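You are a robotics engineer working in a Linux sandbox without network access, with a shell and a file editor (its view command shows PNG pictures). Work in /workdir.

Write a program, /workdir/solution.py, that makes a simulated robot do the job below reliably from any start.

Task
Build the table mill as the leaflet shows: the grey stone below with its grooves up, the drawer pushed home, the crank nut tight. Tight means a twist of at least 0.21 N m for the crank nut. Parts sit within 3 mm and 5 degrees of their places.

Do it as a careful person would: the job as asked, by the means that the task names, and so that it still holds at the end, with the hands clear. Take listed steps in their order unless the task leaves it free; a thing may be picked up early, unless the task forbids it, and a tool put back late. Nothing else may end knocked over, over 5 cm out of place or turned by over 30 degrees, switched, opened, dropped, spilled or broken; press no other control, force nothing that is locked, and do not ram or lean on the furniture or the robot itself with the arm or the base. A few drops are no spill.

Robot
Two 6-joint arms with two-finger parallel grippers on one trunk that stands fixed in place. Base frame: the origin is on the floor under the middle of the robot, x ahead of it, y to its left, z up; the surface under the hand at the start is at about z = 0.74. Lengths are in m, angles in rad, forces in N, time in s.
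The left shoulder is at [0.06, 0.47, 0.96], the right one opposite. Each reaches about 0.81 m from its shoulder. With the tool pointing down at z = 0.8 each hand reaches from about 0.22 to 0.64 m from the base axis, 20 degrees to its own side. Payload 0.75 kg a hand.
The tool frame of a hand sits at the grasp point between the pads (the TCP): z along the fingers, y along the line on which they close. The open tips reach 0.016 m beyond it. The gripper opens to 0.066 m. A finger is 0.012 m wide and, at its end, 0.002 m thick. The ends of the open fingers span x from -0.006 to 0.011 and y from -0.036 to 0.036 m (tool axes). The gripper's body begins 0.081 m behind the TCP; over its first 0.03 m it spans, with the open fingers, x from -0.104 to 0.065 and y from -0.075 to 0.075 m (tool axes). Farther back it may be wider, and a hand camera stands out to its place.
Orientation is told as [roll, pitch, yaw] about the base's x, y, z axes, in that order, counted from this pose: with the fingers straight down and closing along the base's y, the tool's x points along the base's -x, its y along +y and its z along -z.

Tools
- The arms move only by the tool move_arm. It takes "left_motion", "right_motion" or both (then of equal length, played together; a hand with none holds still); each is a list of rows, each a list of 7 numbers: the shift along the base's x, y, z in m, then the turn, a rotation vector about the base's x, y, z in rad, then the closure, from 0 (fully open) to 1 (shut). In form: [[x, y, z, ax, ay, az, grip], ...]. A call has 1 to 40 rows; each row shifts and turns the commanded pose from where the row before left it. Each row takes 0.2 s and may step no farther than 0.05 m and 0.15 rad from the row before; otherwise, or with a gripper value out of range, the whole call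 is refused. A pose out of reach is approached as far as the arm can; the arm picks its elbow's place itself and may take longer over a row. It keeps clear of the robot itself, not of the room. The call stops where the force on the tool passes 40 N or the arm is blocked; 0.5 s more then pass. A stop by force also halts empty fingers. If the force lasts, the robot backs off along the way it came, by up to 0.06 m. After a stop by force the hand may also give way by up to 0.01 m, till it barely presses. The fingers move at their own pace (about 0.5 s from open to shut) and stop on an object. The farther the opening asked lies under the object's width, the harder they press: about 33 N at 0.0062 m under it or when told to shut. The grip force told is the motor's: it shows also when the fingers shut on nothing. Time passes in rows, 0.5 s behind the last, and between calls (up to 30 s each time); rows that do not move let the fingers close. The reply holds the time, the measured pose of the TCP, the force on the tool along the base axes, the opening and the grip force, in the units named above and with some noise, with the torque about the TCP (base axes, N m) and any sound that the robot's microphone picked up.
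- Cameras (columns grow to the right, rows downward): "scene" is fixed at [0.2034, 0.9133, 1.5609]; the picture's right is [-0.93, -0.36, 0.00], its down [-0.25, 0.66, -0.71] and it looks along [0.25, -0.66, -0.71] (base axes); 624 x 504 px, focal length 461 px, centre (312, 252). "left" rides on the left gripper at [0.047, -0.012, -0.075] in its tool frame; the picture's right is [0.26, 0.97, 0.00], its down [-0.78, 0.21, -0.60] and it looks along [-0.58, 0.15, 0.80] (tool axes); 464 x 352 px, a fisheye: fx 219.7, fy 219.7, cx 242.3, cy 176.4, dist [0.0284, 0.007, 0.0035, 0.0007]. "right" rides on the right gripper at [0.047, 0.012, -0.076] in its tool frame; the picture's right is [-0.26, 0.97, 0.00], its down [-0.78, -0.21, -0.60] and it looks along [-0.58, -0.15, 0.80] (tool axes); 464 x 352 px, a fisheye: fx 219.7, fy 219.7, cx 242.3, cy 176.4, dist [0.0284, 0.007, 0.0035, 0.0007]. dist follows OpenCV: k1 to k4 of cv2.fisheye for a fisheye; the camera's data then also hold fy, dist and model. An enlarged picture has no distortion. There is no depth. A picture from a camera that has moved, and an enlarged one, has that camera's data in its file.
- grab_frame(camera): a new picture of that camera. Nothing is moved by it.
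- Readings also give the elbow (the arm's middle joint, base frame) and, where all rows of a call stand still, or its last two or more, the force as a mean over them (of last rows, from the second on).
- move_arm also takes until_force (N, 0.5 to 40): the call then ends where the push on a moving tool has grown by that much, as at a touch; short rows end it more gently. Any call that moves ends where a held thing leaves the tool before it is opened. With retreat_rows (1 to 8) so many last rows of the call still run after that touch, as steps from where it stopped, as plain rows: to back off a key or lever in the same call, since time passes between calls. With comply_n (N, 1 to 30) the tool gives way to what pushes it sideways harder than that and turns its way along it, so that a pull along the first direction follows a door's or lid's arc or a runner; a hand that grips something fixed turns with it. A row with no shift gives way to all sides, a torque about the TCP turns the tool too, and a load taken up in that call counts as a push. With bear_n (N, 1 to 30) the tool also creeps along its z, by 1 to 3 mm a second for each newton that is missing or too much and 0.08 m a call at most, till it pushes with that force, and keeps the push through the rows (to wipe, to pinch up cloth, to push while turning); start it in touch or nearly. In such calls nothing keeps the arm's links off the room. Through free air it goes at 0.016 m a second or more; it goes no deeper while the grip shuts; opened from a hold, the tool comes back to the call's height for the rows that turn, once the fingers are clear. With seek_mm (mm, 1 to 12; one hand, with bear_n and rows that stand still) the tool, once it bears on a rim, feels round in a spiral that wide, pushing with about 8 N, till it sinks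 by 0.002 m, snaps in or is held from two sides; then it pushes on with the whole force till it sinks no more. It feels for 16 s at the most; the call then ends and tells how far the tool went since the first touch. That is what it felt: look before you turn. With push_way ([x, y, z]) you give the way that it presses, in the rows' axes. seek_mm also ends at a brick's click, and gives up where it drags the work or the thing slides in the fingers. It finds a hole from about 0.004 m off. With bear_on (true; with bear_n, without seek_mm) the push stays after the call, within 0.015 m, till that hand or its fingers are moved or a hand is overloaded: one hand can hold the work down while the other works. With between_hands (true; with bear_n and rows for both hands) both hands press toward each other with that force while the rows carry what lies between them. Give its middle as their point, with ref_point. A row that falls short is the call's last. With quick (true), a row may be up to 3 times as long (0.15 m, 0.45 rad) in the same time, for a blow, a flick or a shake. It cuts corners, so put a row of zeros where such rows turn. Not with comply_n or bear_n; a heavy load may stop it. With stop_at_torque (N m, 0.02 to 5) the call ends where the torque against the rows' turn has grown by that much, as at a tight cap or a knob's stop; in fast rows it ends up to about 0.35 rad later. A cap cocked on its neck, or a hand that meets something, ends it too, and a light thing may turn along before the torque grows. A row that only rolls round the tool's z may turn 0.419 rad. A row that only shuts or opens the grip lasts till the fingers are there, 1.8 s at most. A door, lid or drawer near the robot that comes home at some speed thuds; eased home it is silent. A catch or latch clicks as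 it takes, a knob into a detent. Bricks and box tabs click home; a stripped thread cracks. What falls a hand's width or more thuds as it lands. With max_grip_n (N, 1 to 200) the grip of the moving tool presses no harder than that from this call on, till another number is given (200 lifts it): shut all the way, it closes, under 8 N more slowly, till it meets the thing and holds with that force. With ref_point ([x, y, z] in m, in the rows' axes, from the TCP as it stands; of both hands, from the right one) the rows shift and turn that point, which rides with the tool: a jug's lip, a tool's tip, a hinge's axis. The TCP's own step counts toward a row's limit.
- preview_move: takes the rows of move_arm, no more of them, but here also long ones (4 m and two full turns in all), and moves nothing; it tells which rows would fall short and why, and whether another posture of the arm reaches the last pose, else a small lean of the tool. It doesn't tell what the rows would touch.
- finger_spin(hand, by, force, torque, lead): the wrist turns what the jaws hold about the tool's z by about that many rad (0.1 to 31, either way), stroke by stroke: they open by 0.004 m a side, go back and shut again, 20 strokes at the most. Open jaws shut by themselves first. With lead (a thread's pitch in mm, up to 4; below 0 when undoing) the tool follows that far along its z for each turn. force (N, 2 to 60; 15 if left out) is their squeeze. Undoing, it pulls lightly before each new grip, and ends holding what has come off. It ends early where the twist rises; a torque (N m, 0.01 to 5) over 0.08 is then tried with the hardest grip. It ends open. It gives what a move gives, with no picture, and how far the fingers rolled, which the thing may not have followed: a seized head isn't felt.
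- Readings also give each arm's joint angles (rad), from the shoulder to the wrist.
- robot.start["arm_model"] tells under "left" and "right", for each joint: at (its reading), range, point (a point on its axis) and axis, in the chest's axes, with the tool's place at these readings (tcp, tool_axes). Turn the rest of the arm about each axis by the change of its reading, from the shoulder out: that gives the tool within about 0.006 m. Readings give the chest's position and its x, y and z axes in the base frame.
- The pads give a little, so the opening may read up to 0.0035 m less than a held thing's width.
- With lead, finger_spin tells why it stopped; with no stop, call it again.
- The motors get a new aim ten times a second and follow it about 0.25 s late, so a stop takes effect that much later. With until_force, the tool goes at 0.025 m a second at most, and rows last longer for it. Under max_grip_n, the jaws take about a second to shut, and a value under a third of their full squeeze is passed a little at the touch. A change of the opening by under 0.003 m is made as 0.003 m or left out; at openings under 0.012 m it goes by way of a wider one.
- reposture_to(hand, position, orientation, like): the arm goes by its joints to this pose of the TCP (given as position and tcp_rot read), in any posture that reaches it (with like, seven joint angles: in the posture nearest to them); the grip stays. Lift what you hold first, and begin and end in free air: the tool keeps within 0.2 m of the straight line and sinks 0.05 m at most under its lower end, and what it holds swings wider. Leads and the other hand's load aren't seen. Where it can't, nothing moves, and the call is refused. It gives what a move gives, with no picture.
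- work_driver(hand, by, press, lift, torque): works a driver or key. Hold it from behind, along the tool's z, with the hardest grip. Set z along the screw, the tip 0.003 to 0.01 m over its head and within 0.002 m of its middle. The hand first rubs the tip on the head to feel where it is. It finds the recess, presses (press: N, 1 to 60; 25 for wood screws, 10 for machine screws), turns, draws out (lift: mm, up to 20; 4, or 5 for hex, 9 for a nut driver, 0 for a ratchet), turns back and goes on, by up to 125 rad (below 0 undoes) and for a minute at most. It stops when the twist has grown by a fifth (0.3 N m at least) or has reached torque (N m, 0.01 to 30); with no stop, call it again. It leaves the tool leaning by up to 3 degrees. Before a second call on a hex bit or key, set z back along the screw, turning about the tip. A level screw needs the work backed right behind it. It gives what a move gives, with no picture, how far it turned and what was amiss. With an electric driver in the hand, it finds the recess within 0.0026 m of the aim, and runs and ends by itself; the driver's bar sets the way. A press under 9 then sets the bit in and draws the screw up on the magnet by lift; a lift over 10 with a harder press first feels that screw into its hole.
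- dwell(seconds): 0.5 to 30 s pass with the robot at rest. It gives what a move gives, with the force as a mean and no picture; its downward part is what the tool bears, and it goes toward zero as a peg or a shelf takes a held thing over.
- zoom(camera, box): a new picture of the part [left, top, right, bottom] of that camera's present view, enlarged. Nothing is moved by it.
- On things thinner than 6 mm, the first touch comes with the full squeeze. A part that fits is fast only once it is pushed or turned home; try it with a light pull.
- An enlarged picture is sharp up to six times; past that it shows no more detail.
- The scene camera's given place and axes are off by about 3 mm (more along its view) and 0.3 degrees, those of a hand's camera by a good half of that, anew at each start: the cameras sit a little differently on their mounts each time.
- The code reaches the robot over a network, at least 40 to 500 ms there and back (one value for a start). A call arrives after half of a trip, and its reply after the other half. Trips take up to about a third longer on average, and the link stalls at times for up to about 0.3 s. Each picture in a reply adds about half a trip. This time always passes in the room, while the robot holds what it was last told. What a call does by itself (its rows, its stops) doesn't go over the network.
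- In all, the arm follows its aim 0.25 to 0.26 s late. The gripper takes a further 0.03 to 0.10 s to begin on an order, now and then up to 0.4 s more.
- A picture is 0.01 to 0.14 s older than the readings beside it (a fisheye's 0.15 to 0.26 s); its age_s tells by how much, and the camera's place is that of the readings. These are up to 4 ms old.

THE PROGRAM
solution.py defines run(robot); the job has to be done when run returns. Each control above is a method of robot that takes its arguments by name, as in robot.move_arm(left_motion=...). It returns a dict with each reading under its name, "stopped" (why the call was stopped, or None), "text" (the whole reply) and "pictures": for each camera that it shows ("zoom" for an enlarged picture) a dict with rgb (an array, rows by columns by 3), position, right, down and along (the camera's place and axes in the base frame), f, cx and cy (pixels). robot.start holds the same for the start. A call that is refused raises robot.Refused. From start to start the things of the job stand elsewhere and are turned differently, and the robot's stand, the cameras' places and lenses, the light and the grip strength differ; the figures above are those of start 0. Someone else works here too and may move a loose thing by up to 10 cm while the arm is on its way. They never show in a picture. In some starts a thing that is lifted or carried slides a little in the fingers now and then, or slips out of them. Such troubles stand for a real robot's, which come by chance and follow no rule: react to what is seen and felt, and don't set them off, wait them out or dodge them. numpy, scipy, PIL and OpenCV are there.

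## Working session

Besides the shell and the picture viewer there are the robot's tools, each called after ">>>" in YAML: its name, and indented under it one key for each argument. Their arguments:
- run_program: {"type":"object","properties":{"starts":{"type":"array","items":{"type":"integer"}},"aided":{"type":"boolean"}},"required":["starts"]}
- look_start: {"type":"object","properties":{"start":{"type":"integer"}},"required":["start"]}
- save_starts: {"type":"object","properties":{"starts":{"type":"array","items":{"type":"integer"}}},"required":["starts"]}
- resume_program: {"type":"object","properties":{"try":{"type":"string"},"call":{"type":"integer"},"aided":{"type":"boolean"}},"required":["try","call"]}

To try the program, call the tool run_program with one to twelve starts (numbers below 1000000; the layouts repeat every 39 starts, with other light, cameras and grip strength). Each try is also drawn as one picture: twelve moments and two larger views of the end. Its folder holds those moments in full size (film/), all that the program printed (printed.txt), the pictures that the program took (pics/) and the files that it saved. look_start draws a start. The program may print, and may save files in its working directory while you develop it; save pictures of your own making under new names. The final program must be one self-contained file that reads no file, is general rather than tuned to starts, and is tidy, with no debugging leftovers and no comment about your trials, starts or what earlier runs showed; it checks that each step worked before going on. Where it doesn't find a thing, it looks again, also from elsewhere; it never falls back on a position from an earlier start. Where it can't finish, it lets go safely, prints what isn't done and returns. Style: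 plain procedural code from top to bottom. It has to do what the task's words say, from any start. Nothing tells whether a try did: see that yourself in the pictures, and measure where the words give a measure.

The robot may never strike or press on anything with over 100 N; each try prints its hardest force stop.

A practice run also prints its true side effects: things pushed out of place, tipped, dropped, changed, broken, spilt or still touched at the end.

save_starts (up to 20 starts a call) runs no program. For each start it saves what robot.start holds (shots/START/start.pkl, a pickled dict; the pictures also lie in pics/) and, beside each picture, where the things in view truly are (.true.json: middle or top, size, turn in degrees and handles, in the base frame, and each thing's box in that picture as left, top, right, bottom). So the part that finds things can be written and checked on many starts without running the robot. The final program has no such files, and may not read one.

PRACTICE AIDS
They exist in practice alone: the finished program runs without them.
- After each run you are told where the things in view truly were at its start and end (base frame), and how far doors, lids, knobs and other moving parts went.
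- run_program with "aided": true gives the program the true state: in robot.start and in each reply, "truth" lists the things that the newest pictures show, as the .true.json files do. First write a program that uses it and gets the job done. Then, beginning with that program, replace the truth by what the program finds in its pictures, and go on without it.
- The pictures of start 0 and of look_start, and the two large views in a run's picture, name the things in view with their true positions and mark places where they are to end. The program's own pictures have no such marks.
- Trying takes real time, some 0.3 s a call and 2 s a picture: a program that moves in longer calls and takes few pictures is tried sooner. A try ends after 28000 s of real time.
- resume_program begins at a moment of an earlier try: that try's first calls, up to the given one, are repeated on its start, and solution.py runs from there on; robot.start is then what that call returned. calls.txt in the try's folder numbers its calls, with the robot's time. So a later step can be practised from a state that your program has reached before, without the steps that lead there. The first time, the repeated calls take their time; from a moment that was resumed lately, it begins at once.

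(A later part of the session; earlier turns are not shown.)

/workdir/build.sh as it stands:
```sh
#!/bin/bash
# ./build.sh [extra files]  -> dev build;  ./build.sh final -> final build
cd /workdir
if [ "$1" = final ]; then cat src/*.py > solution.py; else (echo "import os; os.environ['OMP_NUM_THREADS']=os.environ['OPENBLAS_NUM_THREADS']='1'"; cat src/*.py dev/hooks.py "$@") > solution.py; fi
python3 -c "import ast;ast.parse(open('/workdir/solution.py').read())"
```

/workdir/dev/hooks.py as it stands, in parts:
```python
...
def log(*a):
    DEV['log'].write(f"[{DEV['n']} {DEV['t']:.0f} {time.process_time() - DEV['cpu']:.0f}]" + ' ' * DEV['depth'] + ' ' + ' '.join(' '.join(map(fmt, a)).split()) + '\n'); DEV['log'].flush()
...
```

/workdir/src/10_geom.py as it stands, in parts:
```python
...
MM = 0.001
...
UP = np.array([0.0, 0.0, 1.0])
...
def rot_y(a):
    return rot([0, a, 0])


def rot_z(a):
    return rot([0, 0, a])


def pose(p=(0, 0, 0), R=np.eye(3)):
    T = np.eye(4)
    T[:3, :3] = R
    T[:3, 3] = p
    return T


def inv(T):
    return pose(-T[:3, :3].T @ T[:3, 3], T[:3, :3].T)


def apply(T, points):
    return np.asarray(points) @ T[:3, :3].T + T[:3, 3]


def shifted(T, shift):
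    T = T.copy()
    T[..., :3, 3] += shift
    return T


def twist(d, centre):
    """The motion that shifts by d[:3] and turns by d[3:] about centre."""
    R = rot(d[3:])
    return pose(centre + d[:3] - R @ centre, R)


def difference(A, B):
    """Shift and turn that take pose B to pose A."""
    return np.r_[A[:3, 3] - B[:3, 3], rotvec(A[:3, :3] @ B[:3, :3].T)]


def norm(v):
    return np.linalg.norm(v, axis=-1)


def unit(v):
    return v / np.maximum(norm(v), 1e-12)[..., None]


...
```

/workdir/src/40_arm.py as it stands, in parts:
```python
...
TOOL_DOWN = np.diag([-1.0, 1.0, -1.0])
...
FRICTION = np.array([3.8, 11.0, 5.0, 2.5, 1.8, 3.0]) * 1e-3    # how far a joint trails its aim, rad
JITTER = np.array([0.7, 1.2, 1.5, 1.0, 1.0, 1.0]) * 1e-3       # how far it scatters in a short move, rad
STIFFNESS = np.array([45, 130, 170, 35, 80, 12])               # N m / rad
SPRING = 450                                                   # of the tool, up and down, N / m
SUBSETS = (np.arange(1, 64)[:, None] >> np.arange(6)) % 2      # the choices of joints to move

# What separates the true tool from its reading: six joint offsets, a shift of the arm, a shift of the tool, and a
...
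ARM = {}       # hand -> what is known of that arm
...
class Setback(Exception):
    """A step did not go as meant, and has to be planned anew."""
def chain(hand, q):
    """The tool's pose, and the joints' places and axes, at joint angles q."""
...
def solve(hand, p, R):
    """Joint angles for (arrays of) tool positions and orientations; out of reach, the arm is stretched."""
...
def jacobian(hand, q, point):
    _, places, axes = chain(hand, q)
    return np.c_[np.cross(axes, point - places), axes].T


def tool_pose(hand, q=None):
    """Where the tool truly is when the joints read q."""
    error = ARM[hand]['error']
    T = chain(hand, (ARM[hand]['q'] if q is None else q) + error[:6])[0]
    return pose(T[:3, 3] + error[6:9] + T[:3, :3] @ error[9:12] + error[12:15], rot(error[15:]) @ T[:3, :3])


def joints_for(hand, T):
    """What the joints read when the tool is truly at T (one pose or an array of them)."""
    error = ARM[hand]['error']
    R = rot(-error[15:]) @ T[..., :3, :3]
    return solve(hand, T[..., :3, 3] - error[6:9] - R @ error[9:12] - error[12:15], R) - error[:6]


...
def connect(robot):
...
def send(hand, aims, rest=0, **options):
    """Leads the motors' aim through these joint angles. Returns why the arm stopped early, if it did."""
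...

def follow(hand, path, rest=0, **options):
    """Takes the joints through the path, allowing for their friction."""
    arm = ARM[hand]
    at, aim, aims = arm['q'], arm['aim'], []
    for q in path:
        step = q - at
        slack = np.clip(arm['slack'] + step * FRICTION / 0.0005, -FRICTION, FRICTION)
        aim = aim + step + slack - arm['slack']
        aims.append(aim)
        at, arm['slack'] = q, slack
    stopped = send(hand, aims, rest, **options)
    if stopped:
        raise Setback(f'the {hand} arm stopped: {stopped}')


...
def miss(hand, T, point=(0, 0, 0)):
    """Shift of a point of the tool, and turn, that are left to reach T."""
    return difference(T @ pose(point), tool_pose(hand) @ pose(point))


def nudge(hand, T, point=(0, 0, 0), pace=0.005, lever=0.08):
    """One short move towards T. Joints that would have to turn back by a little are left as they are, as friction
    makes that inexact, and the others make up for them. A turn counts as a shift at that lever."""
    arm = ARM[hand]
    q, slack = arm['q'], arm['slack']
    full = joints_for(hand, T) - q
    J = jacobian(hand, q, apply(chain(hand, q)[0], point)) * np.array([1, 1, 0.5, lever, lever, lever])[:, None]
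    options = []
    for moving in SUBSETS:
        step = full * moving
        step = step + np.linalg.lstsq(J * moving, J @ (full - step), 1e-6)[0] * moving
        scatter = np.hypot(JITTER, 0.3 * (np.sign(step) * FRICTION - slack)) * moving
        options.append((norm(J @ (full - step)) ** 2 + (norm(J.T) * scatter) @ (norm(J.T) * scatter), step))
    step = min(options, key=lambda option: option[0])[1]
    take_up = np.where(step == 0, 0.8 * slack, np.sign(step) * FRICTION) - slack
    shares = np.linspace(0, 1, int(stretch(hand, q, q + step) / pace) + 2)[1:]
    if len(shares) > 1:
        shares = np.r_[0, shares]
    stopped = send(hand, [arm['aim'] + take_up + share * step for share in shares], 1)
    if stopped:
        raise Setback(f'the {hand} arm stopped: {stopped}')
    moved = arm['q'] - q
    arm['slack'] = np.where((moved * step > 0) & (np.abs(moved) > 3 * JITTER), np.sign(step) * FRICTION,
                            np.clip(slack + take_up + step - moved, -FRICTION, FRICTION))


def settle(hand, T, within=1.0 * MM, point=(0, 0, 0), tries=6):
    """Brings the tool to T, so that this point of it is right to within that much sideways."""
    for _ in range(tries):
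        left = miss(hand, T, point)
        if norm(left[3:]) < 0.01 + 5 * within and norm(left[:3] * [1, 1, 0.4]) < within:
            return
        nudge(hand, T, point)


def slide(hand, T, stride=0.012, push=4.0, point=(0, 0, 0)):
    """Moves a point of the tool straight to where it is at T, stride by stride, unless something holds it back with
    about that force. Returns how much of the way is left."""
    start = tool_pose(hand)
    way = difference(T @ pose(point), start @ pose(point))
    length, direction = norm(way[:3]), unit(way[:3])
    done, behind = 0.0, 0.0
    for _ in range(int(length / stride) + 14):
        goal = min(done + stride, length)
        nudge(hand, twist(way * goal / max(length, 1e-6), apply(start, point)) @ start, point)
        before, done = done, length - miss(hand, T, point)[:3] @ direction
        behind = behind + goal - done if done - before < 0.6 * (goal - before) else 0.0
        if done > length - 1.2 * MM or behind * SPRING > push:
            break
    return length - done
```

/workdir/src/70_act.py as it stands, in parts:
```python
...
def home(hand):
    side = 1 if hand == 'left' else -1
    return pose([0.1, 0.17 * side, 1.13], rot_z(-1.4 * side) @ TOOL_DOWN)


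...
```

>>> run_program:
  starts: [0]

```text
start 0: the program ran to its end; ended at 102 s after 106 calls; force stops 0; side effects: none; picture: runs/016_start0/film.png
truly, at the start (base frame, m): flour drawer middle [0.305, -0.043, 0.768], turned 116.0 degrees; bed stone middle [0.597, 0.356, 0.764], turned -52.0 degrees; mill spindle middle [0.35, 0.52, 0.784], turned -90.0 degrees; iron rynd middle [0.296, 0.436, 0.759], turned 98.0 degrees; runner stone middle [0.424, 0.34, 0.767], turned 158.0 degrees; stone case middle [0.54, 0.53, 0.789], turned -103.0 degrees; brass damsel middle [0.393, 0.47, 0.779], turned 149.0 degrees; turned leg middle [0.35, -0.165, 0.817], turned -90.0 degrees; turned leg middle [0.35, -0.215, 0.817], turned -90.0 degrees; turned leg middle [0.35, -0.265, 0.817], turned -90.0 degrees; turned leg middle [0.35, -0.315, 0.817], turned -90.0 degrees; hopper frame middle [0.521, -0.32, 0.758], turned 8.0 degrees; mill hopper middle [0.627, -0.109, 0.788], turned -151.0 degrees; hopper lid middle [0.455, -0.075, 0.767], turned -90.0 degrees; crank handle middle [0.292, 0.558, 0.775], turned 65.0 degrees; crank nut middle [0.36, 0.025, 0.761], turned -90.0 degrees
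truly, at the end (base frame, m): flour drawer middle [0.305, -0.043, 0.768], turned 116.0 degrees; bed stone middle [0.597, 0.356, 0.764], turned -52.0 degrees; mill spindle middle [0.35, 0.52, 0.784], turned -90.0 degrees; iron rynd middle [0.296, 0.436, 0.759], turned 98.0 degrees; runner stone middle [0.424, 0.34, 0.767], turned 158.0 degrees; stone case middle [0.54, 0.53, 0.789], turned -103.0 degrees; brass damsel middle [0.393, 0.47, 0.779], turned 149.0 degrees; turned leg middle [0.35, -0.165, 0.817], turned -90.0 degrees; turned leg middle [0.35, -0.215, 0.817], turned -90.0 degrees; turned leg middle [0.35, -0.265, 0.817], turned -90.0 degrees; turned leg middle [0.35, -0.315, 0.817], turned -90.0 degrees; hopper frame middle [0.521, -0.32, 0.758], turned 8.0 degrees; mill hopper middle [0.627, -0.109, 0.788], turned -151.0 degrees; hopper lid middle [0.455, -0.075, 0.767], turned -90.0 degrees; crank handle middle [0.292, 0.558, 0.775], turned 65.0 degrees; crank nut middle [0.36, 0.025, 0.761], turned -90.0 degrees
```

```bash
cd /workdir && sed 's/^\[[^]]*\]//' runs/016_start0/log.txt
```

```text
 yaw [9 12 12 12 12 12 12 23 24 24 24 24 24 24 26 28 28 28 28 28 29 29 29 39 39 38 38 38 38 38 38 47 47 47 47 47]
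 y [476.5 476.5 476.9 476.9 477 477.4 477.5 477.5 477.6 477.6 477.6 477.8 477.8 477.9 478.6 479.1 479.1 479.1 479.7 479.7 479.8 480.4 480.4 481.1 481.1 481.4 481.5 481.5 481.6 481.7]
 pitch [54 52 52 52 52 63 63 63 63 61 61 61 61 61 71 71 71 71 71 71 71 71 71 82 84 84 82 82 82 82 82 80 80 91 91 91]
 END
```

```bash
cd /workdir && cat > dev/e3.py <<'E'

def main(robot):
    connect(robot)
    h='left'; arm=ARM[h]
    T=pose([0.40,0.47,0.95],TOOL_DOWN)
    follow(h,np.linspace(arm['q'],joints_for(h,T),12)[1:],2)
    def series(tag,d,n,key,k,pre=8,rest=0):
        out=[]
        robot.move_arm(left_motion=[[*(np.array(d)*pre).tolist(),0]])
        for _ in range(n):
            r=robot.move_arm(left_motion=[[*d,0]]+[[0]*7]*rest); out.append(r[key][k])
        log(tag,np.array(out)*1e3)
    series('yaw2',[0,0,0,0,0,.002],50,'left_tcp_rot',2,10)
    series('yaw13',[0,0,0,0,0,.013],20,'left_tcp_rot',2,1)
    series('yaw-23',[0,0,0,0,0,-.023],16,'left_tcp_rot',2,1)
    series('pitch2',[0,0,0,0,.002,0],50,'left_tcp_rot',1,30)
    series('pitch-13',[0,0,0,0,-.013,0],20,'left_tcp_rot',1,4)
    series('z',[0,0,-.0003,0,0,0],30,'left_position',2,60)
    series('z1.3',[0,0,-.0013,0,0,0],20,'left_position',2,1)
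E
./build.sh dev/e3.py
```

```text
(no output)
```

>>> run_program:
  starts: [0]

```text
start 0: the program ran to its end; ended at 202 s after 214 calls; force stops 0; side effects: none; picture: runs/017_start0/film.png
truly, at the start (base frame, m): flour drawer middle [0.305, -0.043, 0.768], turned 116.0 degrees; bed stone middle [0.597, 0.356, 0.764], turned -52.0 degrees; mill spindle middle [0.35, 0.52, 0.784], turned -90.0 degrees; iron rynd middle [0.296, 0.436, 0.759], turned 98.0 degrees; runner stone middle [0.424, 0.34, 0.767], turned 158.0 degrees; stone case middle [0.54, 0.53, 0.789], turned -103.0 degrees; brass damsel middle [0.393, 0.47, 0.779], turned 149.0 degrees; turned leg middle [0.35, -0.165, 0.817], turned -90.0 degrees; turned leg middle [0.35, -0.215, 0.817], turned -90.0 degrees; turned leg middle [0.35, -0.265, 0.817], turned -90.0 degrees; turned leg middle [0.35, -0.315, 0.817], turned -90.0 degrees; hopper frame middle [0.521, -0.32, 0.758], turned 8.0 degrees; mill hopper middle [0.627, -0.109, 0.788], turned -151.0 degrees; hopper lid middle [0.455, -0.075, 0.767], turned -90.0 degrees; crank handle middle [0.292, 0.558, 0.775], turned 65.0 degrees; crank nut middle [0.36, 0.025, 0.761], turned -90.0 degrees
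truly, at the end (base frame, m): flour drawer middle [0.305, -0.043, 0.768], turned 116.0 degrees; bed stone middle [0.597, 0.356, 0.764], turned -52.0 degrees; mill spindle middle [0.35, 0.52, 0.784], turned -90.0 degrees; iron rynd middle [0.296, 0.436, 0.759], turned 98.0 degrees; runner stone middle [0.424, 0.34, 0.767], turned 158.0 degrees; stone case middle [0.54, 0.53, 0.789], turned -103.0 degrees; brass damsel middle [0.393, 0.47, 0.779], turned 149.0 degrees; turned leg middle [0.35, -0.165, 0.817], turned -90.0 degrees; turned leg middle [0.35, -0.215, 0.817], turned -90.0 degrees; turned leg middle [0.35, -0.265, 0.817], turned -90.0 degrees; turned leg middle [0.35, -0.315, 0.817], turned -90.0 degrees; hopper frame middle [0.521, -0.32, 0.758], turned 8.0 degrees; mill hopper middle [0.627, -0.109, 0.788], turned -151.0 degrees; hopper lid middle [0.455, -0.075, 0.767], turned -90.0 degrees; crank handle middle [0.292, 0.558, 0.775], turned 65.0 degrees; crank nut middle [0.36, 0.025, 0.761], turned -90.0 degrees
```

```bash
cd /workdir && sed 's/^\[[^]]*\]//' runs/017_start0/log.txt
```

```text
 yaw2 [9 12 12 21 21 21 21 21 31 31 31 31 31 40 42 42 42 42 43 54 54 54 54 56 58 58 58 68 68 68 70 70 70 78 78 80 80 80 89 89 91 91 91 91 91 101 101 101 108 108]
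 yaw13 [133 145 155 171 187 199 210 227 244 246 264 278 297 299 312 325 344 358 366 384]
 yaw-23 [344 321 300 277 257 230 208 187 163 138 115 96 70 47 21 -7]
 pitch2 [51 59 61 61 59 59 59 72 72 70 70 70 80 82 82 82 80 87 87 87 97 97 97 97 97 97 108 108 107 108 108 117 117 117 117 117 121 127 127 127 127 127 138 138 138 136 136 147 147 147]
 pitch-13 [96 82 68 56 45 30 16 4 -8 -23 -38 -47 -59 -73 -87 -100 -112 -124 -140 -150]
 z [940.6 940.4 939.4 939.3 938.6 938.4 938.3 937.6 937.4 937.3 937.1 936.2 936.1 936 935.7 935.2 935 934.8 934.5 934.4 933.5 933.1 932.5 932.4 932.3 931.7 931.6 931.5 930.9 930.4]
 z1.3 [929.1 928.3 926 924.6 923.7 922 920.7 919.6 918.7 917.2 915.2 914.5 913.2 911.9 909.9 909.1 908 906.3 906.1 904.1]
 END
```

```bash
cd /workdir && cat > dev/e3.py <<'E'

def main(robot):
    connect(robot)
    h='left'; arm=ARM[h]
    follow('right', np.linspace(ARM['right']['q'], joints_for('right', home('right')), 14)[1:])
    T=pose([0.525,0.155,0.95],rot_z(-0.6)@rot_y(-0.2)@TOOL_DOWN)
    follow(h,np.linspace(arm['q'],joints_for(h,T),16)[1:],2)
    def series(d,n,dither,j=5):
        d=np.array(d)*1e-3; out=[]; q0=arm['q']; e=np.eye(6)[j]*dither*1e-3
        for k in range(n):
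            a=arm['aim']; send(h,[a+d/2+e,a+d],1); out.append(arm['q']-q0-d*(k+1))
        out=np.array(out)*1e3
        log('d',d*1e3,'dither',dither,j)
        for j in (1,2,4,5): log('   lag',j,out[:,j].round())
    series([0,0,0,0,-3,0],12,13)
    series([0,0,0,0,3,0],12,24)
    series([0,0,15,0,-10,0],12,13)
    series([0,0,-15,0,10,0],12,24)
    series([0,0,3,0,0,0],14,24)
    series([0,3,0,0,0,0],16,24)
    series([0,0,0,0,-3,0],12,-20,1)
E
./build.sh dev/e3.py
```

```text
(no output)
```

>>> run_program:
  starts: [0]

```text
start 0: the program ran to its end; ended at 128 s after 92 calls; force stops 0; side effects: none; picture: runs/018_start0/film.png
truly, at the start (base frame, m): flour drawer middle [0.305, -0.043, 0.768], turned 116.0 degrees; bed stone middle [0.597, 0.356, 0.764], turned -52.0 degrees; mill spindle middle [0.35, 0.52, 0.784], turned -90.0 degrees; iron rynd middle [0.296, 0.436, 0.759], turned 98.0 degrees; runner stone middle [0.424, 0.34, 0.767], turned 158.0 degrees; stone case middle [0.54, 0.53, 0.789], turned -103.0 degrees; brass damsel middle [0.393, 0.47, 0.779], turned 149.0 degrees; turned leg middle [0.35, -0.165, 0.817], turned -90.0 degrees; turned leg middle [0.35, -0.215, 0.817], turned -90.0 degrees; turned leg middle [0.35, -0.265, 0.817], turned -90.0 degrees; turned leg middle [0.35, -0.315, 0.817], turned -90.0 degrees; hopper frame middle [0.521, -0.32, 0.758], turned 8.0 degrees; mill hopper middle [0.627, -0.109, 0.788], turned -151.0 degrees; hopper lid middle [0.455, -0.075, 0.767], turned -90.0 degrees; crank handle middle [0.292, 0.558, 0.775], turned 65.0 degrees; crank nut middle [0.36, 0.025, 0.761], turned -90.0 degrees
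truly, at the end (base frame, m): flour drawer middle [0.305, -0.043, 0.768], turned 116.0 degrees; bed stone middle [0.597, 0.356, 0.764], turned -52.0 degrees; mill spindle middle [0.35, 0.52, 0.784], turned -90.0 degrees; iron rynd middle [0.296, 0.436, 0.759], turned 98.0 degrees; runner stone middle [0.424, 0.34, 0.767], turned 158.0 degrees; stone case middle [0.54, 0.53, 0.789], turned -103.0 degrees; brass damsel middle [0.393, 0.47, 0.779], turned 149.0 degrees; turned leg middle [0.35, -0.165, 0.817], turned -90.0 degrees; turned leg middle [0.35, -0.215, 0.817], turned -90.0 degrees; turned leg middle [0.35, -0.265, 0.817], turned -90.0 degrees; turned leg middle [0.35, -0.315, 0.817], turned -90.0 degrees; hopper frame middle [0.521, -0.32, 0.758], turned 8.0 degrees; mill hopper middle [0.627, -0.109, 0.788], turned -151.0 degrees; hopper lid middle [0.455, -0.075, 0.767], turned -90.0 degrees; crank handle middle [0.292, 0.558, 0.775], turned 65.0 degrees; crank nut middle [0.36, 0.025, 0.761], turned -90.0 degrees
```

```bash
cd /workdir && sed 's/^\[[^]]*\]//' runs/018_start0/log.txt
```

```text
 d [0 0 0 0 -3 0] dither 13 5
 lag 1 [1 0 0 0 1 -1 1 2 1 0 0 0]
 lag 2 [-1 7 7 5 5 7 2 1 2 6 6 2]
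 lag 4 [-3 -13 -10 -5 -2 -3 3 -6 -4 -9 -6 -1]
 lag 5 [9 13 8 9 8 8 9 9 9 10 7 11]
 d [0 0 0 0 3 0] dither 24 5
 lag 1 [2 -1 1 1 1 2 1 1 1 2 1 2]
 lag 2 [-1 2 0 2 2 4 5 3 4 2 5 3]
 lag 4 [-5 -6 -3 -10 -7 -10 -13 -2 -11 -3 -9 -9]
 lag 5 [2 -1 -4 -1 2 -1 -1 1 2 -1 -2 1]
 d [0 0 15 0 -10 0] dither 13 5
 lag 1 [0 0 2 2 1 1 0 2 1 1 2 1]
 lag 2 [-11 -2 -12 -11 5 1 -3 -5 -7 -1 -5 -3]
 lag 4 [5 -3 13 7 -5 -2 4 2 3 -3 4 1]
 lag 5 [-4 -2 -1 -1 -1 -2 -3 -4 0 -1 0 1]
 d [0 0 -15 0 10 0] dither 24 5
 lag 1 [0 0 -1 -1 -2 -1 -2 -2 -2 -1 -2 -3]
 lag 2 [13 15 22 21 19 18 13 10 1 4 15 12]
 lag 4 [1 -3 -8 -7 -5 -3 1 -4 9 9 -3 -1]
 lag 5 [0 -1 -5 3 1 -1 4 -2 -2 -2 3 2]
 d [0 0 3 0 0 0] dither 24 5
 lag 1 [0 1 1 0 1 1 2 2 1 1 2 3 2 1]
 lag 2 [-3 -9 -10 -11 -15 -18 -20 -17 -3 -7 -7 -10 -10 -7]
 lag 4 [0 -3 3 -3 7 11 8 1 1 0 -5 4 -1 -1]
 lag 5 [-5 -7 -4 -6 -5 -1 -1 -3 -4 -3 -4 -4 -5 -7]
 d [0 3 0 0 0 0] dither 24 5
 lag 1 [-3 -6 -3 -6 -3 -6 -3 -7 -6 -8 -4 -6 -10 -9 -4 -4]
 lag 2 [1 1 -6 -5 -7 -7 -8 -6 -5 -3 -5 -7 -1 -2 -1 -2]
 lag 4 [1 3 14 3 13 9 9 2 9 4 9 9 0 4 -2 1]
 lag 5 [4 6 1 3 2 0 4 3 1 4 0 2 1 2 0 -2]
 d [0 0 0 0 -3 0] dither -20 1
 lag 1 [0 0 0 0 1 1 0 -1 1 0 -1 1]
 lag 2 [-1 1 -3 -3 -4 -4 6 0 1 3 0 -4]
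 lag 4 [1 3 10 -1 6 4 1 6 -3 7 9 9]
 lag 5 [-1 -2 1 -1 -1 0 0 -2 -1 -1 -2 -1]
 END
```

```bash
cd /workdir && python3 - <<'E'
s=open('src/40_arm.py').read()
a=s.index('def nudge(hand'); b=s.index('def settle(')
s=s[:a]+'''def nudge(hand, T, point=(0, 0, 0), askew=0.022):
    """One short move that takes a point of the tool to where it is at T. The arm makes small turns inexactly, so
    unless the tool is more askew than that, the aim is only shifted, by what does best against the friction."""
    arm, left = ARM[hand], miss(hand, T, point)
    q, aim, slack = arm['q'], arm['aim'], arm['slack']
    if norm(left[3:]) > askew:
        follow(hand, np.linspace(q, joints_for(hand, T), int(norm(left[:3]) / PACE) + 2)[1:], 1)
        return
    aimed = chain(hand, aim)[0]
    effect = jacobian(hand, q, apply(chain(hand, q)[0], point))
    cause = np.linalg.inv(jacobian(hand, aim, aimed[:3, 3]))[:, :3]
    rng = np.random.default_rng(0)
    bands = FRICTION * rng.uniform(0.8, 1.3, (24, 6))
    slacks = bands * np.clip(1.1 * slack / FRICTION + 0.2 * rng.normal(size=(24, 6)), -1, 1)
    shift = left[:3]
    for spread in (6, 3, 1.5, 0.7, 0.3):
        shifts = shift + spread * MM * np.r_[np.zeros((1, 3)), rng.normal(size=(200, 3))]
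        leads = slacks + (shifts @ cause.T)[:, None]
        misses = ((leads - np.clip(leads, -bands, bands)) @ effect.T - left) * [1, 1, 0.5, 0.02, 0.02, 0.02]
        shift = shifts[(misses ** 2).sum((1, 2)).argmin()]
    shares = np.linspace(0, 1, int(norm(left[:3]) / PACE) + 2)[1:, None]
    halt_if(hand, send(hand, [solve(hand, p, aimed[:3, :3]) for p in aimed[:3, 3] + shares * shift], 1))
    moved, asked = arm['q'] - q, arm['aim'] - aim
    arm['slack'] = np.where((moved * asked > 0) & (np.abs(moved) > 0.005), np.sign(moved) * FRICTION,
                            np.clip(slack + asked - moved, -FRICTION, FRICTION))


'''+s[b:]
s=s.replace('''    stopped = send(hand, aims, rest, **options)
    if stopped:
        raise Setback(f'the {hand} arm stopped: {stopped}')
''','''    halt_if(hand, send(hand, aims, rest, **options))
''')
s=s.replace('''def follow(hand''','''def halt_if(hand, stopped):
    if stopped:
        raise Setback(f'the {hand} arm stopped: {stopped}')


def follow(hand''')
s=s.replace('''JITTER = np.array([0.7, 1.2, 1.5, 1.0, 1.0, 1.0]) * 1e-3       # how far it scatters in a short move, rad
''','')
s=s.replace('''SUBSETS = (np.arange(1, 64)[:, None] >> np.arange(6)) % 2      # the choices of joints to move
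''','''PACE = 0.005                                                   # a row's step near things, m
''')
s=s.replace('''def settle(hand, T, within=1.0 * MM, point=(0, 0, 0), tries=6):
    """Brings the tool to T, so that this point of it is right to within that much sideways."""
    for _ in range(tries):
        left = miss(hand, T, point)
        if norm(left[3:]) < 0.01 + 5 * within and norm(left[:3] * [1, 1, 0.4]) < within:
            return
        nudge(hand, T, point)
''','''def settle(hand, T, within=1.0 * MM, point=(0, 0, 0), tries=6, askew=0.022):
    """Brings the tool to T, so that this point of it is right to within that much sideways."""
    for _ in range(tries):
        left = miss(hand, T, point)
        if norm(left[3:]) < askew and norm(left[:3] * [1, 1, 0.4]) < within:
            return
        nudge(hand, T, point, askew)
''')
s=s.replace("push=4.0, point=(0, 0, 0)):","push=4.0, point=(0, 0, 0), askew=0.035):")
s=s.replace('''    way = difference(T @ pose(point), start @ pose(point))
    length, direction = norm(way[:3]), unit(way[:3])
''','''    way = miss(hand, T, point)[:3]
    length, direction = norm(way), unit(way)
''').replace('''    start = tool_pose(hand)
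    way = miss''','''    way = miss''')
s=s.replace("nudge(hand, twist(way * goal / max(length, 1e-6), apply(start, point)) @ start, point)","nudge(hand, shifted(T, (goal - length) * direction), point, askew)")
open('src/40_arm.py','w').write(s)
E
cat > dev/e3.py <<'E'

def main(robot):
    connect(robot)
    h='left'; arm=ARM[h]
    follow('right', np.linspace(ARM['right']['q'], joints_for('right', home('right')), 14)[1:])
    global nudge
    n0=nudge
    def nudge(hand,T,point=(0,0,0),*a,**k):
        q=arm['q']; s=arm['slack']; a0=arm['aim']; n0(hand,T,point,*a,**k); m=miss(hand,T,point)*1e3
        log('   nudge miss',m[:3],round(norm(m[3:])),'daim',(arm['aim']-a0)*1e3,'dq',(arm['q']-q)*1e3)
    for p,az,t,roll in (((.525,.155,.93),-.6,.2,0),((.593,.087,.96),-.6,.6,1.5),((.35,.45,.92),0,0,-1),((.457,.223,.95),-.3,.3,.5),((.525,.155,.93),-.6,.4,-1.5),((.3,.1,.92),-1,.1,1)):
        T=pose(p,rot_z(az)@rot_y(-t)@TOOL_DOWN@rot_z(roll))
        follow(h,np.linspace(arm['q'],joints_for(h,shifted(T,.03*UP)),16)[1:],1)
        log('travel',miss(h,shifted(T,.03*UP))*1e3)
        settle(h,shifted(T,.025*UP),2.5*MM,tries=3,askew=.014)
        slide(h,T,.012)
        settle(h,T,.8*MM)
        slide(h,shifted(T,-.03*UP),.005)
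        slide(h,shifted(T,.01*UP),.012)
E
./build.sh dev/e3.py
```

```text
(no output)
```

>>> run_program:
  starts: [0]

```text
start 0: the program ran to its end; ended at 171 s after 111 calls; force stops 0; side effects: none; picture: runs/019_start0/film.png
truly, at the start (base frame, m): flour drawer middle [0.305, -0.043, 0.768], turned 116.0 degrees; bed stone middle [0.597, 0.356, 0.764], turned -52.0 degrees; mill spindle middle [0.35, 0.52, 0.784], turned -90.0 degrees; iron rynd middle [0.296, 0.436, 0.759], turned 98.0 degrees; runner stone middle [0.424, 0.34, 0.767], turned 158.0 degrees; stone case middle [0.54, 0.53, 0.789], turned -103.0 degrees; brass damsel middle [0.393, 0.47, 0.779], turned 149.0 degrees; turned leg middle [0.35, -0.165, 0.817], turned -90.0 degrees; turned leg middle [0.35, -0.215, 0.817], turned -90.0 degrees; turned leg middle [0.35, -0.265, 0.817], turned -90.0 degrees; turned leg middle [0.35, -0.315, 0.817], turned -90.0 degrees; hopper frame middle [0.521, -0.32, 0.758], turned 8.0 degrees; mill hopper middle [0.627, -0.109, 0.788], turned -151.0 degrees; hopper lid middle [0.455, -0.075, 0.767], turned -90.0 degrees; crank handle middle [0.292, 0.558, 0.775], turned 65.0 degrees; crank nut middle [0.36, 0.025, 0.761], turned -90.0 degrees
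truly, at the end (base frame, m): flour drawer middle [0.305, -0.043, 0.768], turned 116.0 degrees; bed stone middle [0.597, 0.356, 0.764], turned -52.0 degrees; mill spindle middle [0.35, 0.52, 0.784], turned -90.0 degrees; iron rynd middle [0.296, 0.436, 0.759], turned 98.0 degrees; runner stone middle [0.424, 0.34, 0.767], turned 158.0 degrees; stone case middle [0.54, 0.53, 0.789], turned -103.0 degrees; brass damsel middle [0.393, 0.47, 0.779], turned 149.0 degrees; turned leg middle [0.35, -0.165, 0.817], turned -90.0 degrees; turned leg middle [0.35, -0.215, 0.817], turned -90.0 degrees; turned leg middle [0.35, -0.265, 0.817], turned -90.0 degrees; turned leg middle [0.35, -0.315, 0.817], turned -90.0 degrees; hopper frame middle [0.521, -0.32, 0.758], turned 8.0 degrees; mill hopper middle [0.627, -0.109, 0.788], turned -151.0 degrees; hopper lid middle [0.455, -0.075, 0.767], turned -90.0 degrees; crank handle middle [0.292, 0.558, 0.775], turned 65.0 degrees; crank nut middle [0.36, 0.025, 0.761], turned -90.0 degrees
```

```bash
cd /workdir && sed 's/^\[[^]]*\]//; s/daim.*//; s/nudge miss//; s/\(settle ([0-9]*)\).*/\1/; s/\(slide ([0-9]*)\).*/\1/' runs/019_start0/log.txt | tr '\n' ' ' | sed 's/travel/\ntravel/g; s/  */ /g' | cut -c1-1500
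```

```text
 
travel [-0.5 -1.5 7.8 2.4 -17.4 3.3] [1.1 0.6 2.6] 7 settle (1) [0.4 0.3 0] 7 [0.6 0.3 -1.5] 12 [-0.4 0.6 -1.5] 16 [0.4 -0.1 0.7] 14 slide (4) settle (0) [0.5 0 0.2] 16 [-0.2 0.5 -1.6] 23 [0.9 -0.3 0.5] 21 [0.1 0.2 -2.7] 28 [1.9 -0.9 1.6] 23 [-0.1 -1.3 4.3] 12 slide (6) [-1.2 0.2 -3.4] 6 [0 -1.2 5.4] 14 [-0.8 0.1 -1.1] 14 [0.7 -0.2 0.1] 14 slide (4) 
travel [0.2 2.3 -2.4 -4.9 -17.9 2.4] [1.5 0 4.8] 16 [-0.5 -0.8 -0.9] 6 settle (2) [0 -0.4 -0.5] 8 [0.5 0.4 -0.9] 12 [0.8 0.3 1.6] 13 slide (3) [0.7 0.6 -0.4] 13 [0.7 1.1 -0.9] 14 [-0.8 -1 -1] 14 [-1.4 -1.1 -0.8] 17 [0.5 -0.2 2] 13 [0 0.4 -1.1] 16 settle (6) [-0.1 0.2 0.4] 19 [0.5 0 0.5] 16 [1 0.3 0.4] 20 [1 0.7 -4.7] 22 [0.9 0.2 2.1] 24 [-0.9 -0.9 -3.4] 32 [0 -0.7 0.1] 34 slide (7) [-0.4 -0.3 -3.3] 23 [-1 0.2 -3.3] 20 [-0.6 -0.1 -1.1] 15 slide (3) 
travel [0 -2.4 -1.4 -31.9 50.3 3.7] [2.7 -0.3 3] 14 [-0.2 0.2 0.4] 17 [-2.2 -0.3 -3.7] 13 settle (3) [1 0 1.1] 29 [0.7 -0.2 1] 30 [-0.1 0.6 0.5] 23 slide (3) [0.4 -0.3 1.4] 7 settle (1) [0.2 0.1 -0.6] 10 [-0.4 0.2 -0.3] 11 [0.1 0.2 0.4] 12 [0.5 0.2 1.1] 11 [0.5 -0.2 -1] 5 [-0.1 -0.1 0.5] 10 slide (6) [-1.2 0 0.4] 16 [-0.1 -0.2 -0.7] 16 [-0.3 -0.4 -0.8] 18 [-0.2 -0.5 0.3] 16 slide (4) 
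travel [-0.4 0.1 10.9 9.4 -33.9 7.6] [-1 -0.1 -2.5] 7 settle (1) [-0.5 -0.5 -1.7] 23 [0.6 0.5 -0.8] 27 [-0.1 1 -0.3] 29 slide (3) [1.2 -2.9 1.9] 6 [0 0.3 0.5] 9 settle (2) [-0.1 0.6 -0.7] 2 [-0.7 1.2 -0.7] 5 [0.7 0.5 -0.1] 6 [-0.5 0.3 0.9] 7 [0.7 -0.6 -0.1] 9 [-0.4 0 0.7] 9 slide (6) [0.4 -1.2 2.5] 29 [0.5 -0.7 0.6] 31 [-0.6 0 -0.4] 29 [-0.7 0.2 0.4] 31 slide (4) 
travel [1.7 1 -0.1 -25.5 18.4 -10.5] [-0.3 -0.6 0] 10 settle (1) [-0.6 0.2 -0.2] 10 [-0.2 -0.8 0.6] 10 slide (2) [-0.2 -1 0.6] 9 [0.5 -0.4 1.6] 10 [0.6 -0.1 1.8] 15 [0 0.5 0.3] 15 settle (4) [-1.3 1.4 -2.2] 9 [0.6 -0.3 1.6] 11 [0.5 0.3 0.5] 9 [0.1 0.6 0.7] 11 [1.4 -0.2 1.3] 10 [0.7 -0.5 1.3] 15 slide (6) [-0.9 -0.1 -0.2] 32 [-0.4 -0.7 3.8] 40 [-0.2 1.3 -2.7] 11 [0.2 0 1.5] 10 [0.3 -0.4 0.1] 11 slide (5) 
travel [-0.8 1.7 -5.8 20.3 -34.9 4.4] [0 -0.3 -0.3] 15 [0.4 0.3 0.7] 8 settle (2) [0.3 0.6 1] 13 [-0.1 -0.9 -0.2] 13 slide (2) [-0.1 -1.4 1.9] 7 [-0.8 -0.3 -0.6] 7 [0 0.2 -0.5] 5 settle (3) [-0.4 1.1 -1.1] 14 [0.6 -0.4 1.2] 14 [0 0.3 -0.8] 10 [0.9 -0.5 1.6] 12 [0.5 -0.1 2.1] 6 [0.6 0.1 -0.5] 5 slide (6) [-0.8 1.1 0.3] 22 [0.5 -0.5 0.3] 23 [-0.3 0.2 -0.1] 22 [0 -0.3 0.1] 18 slide (4) END 
```

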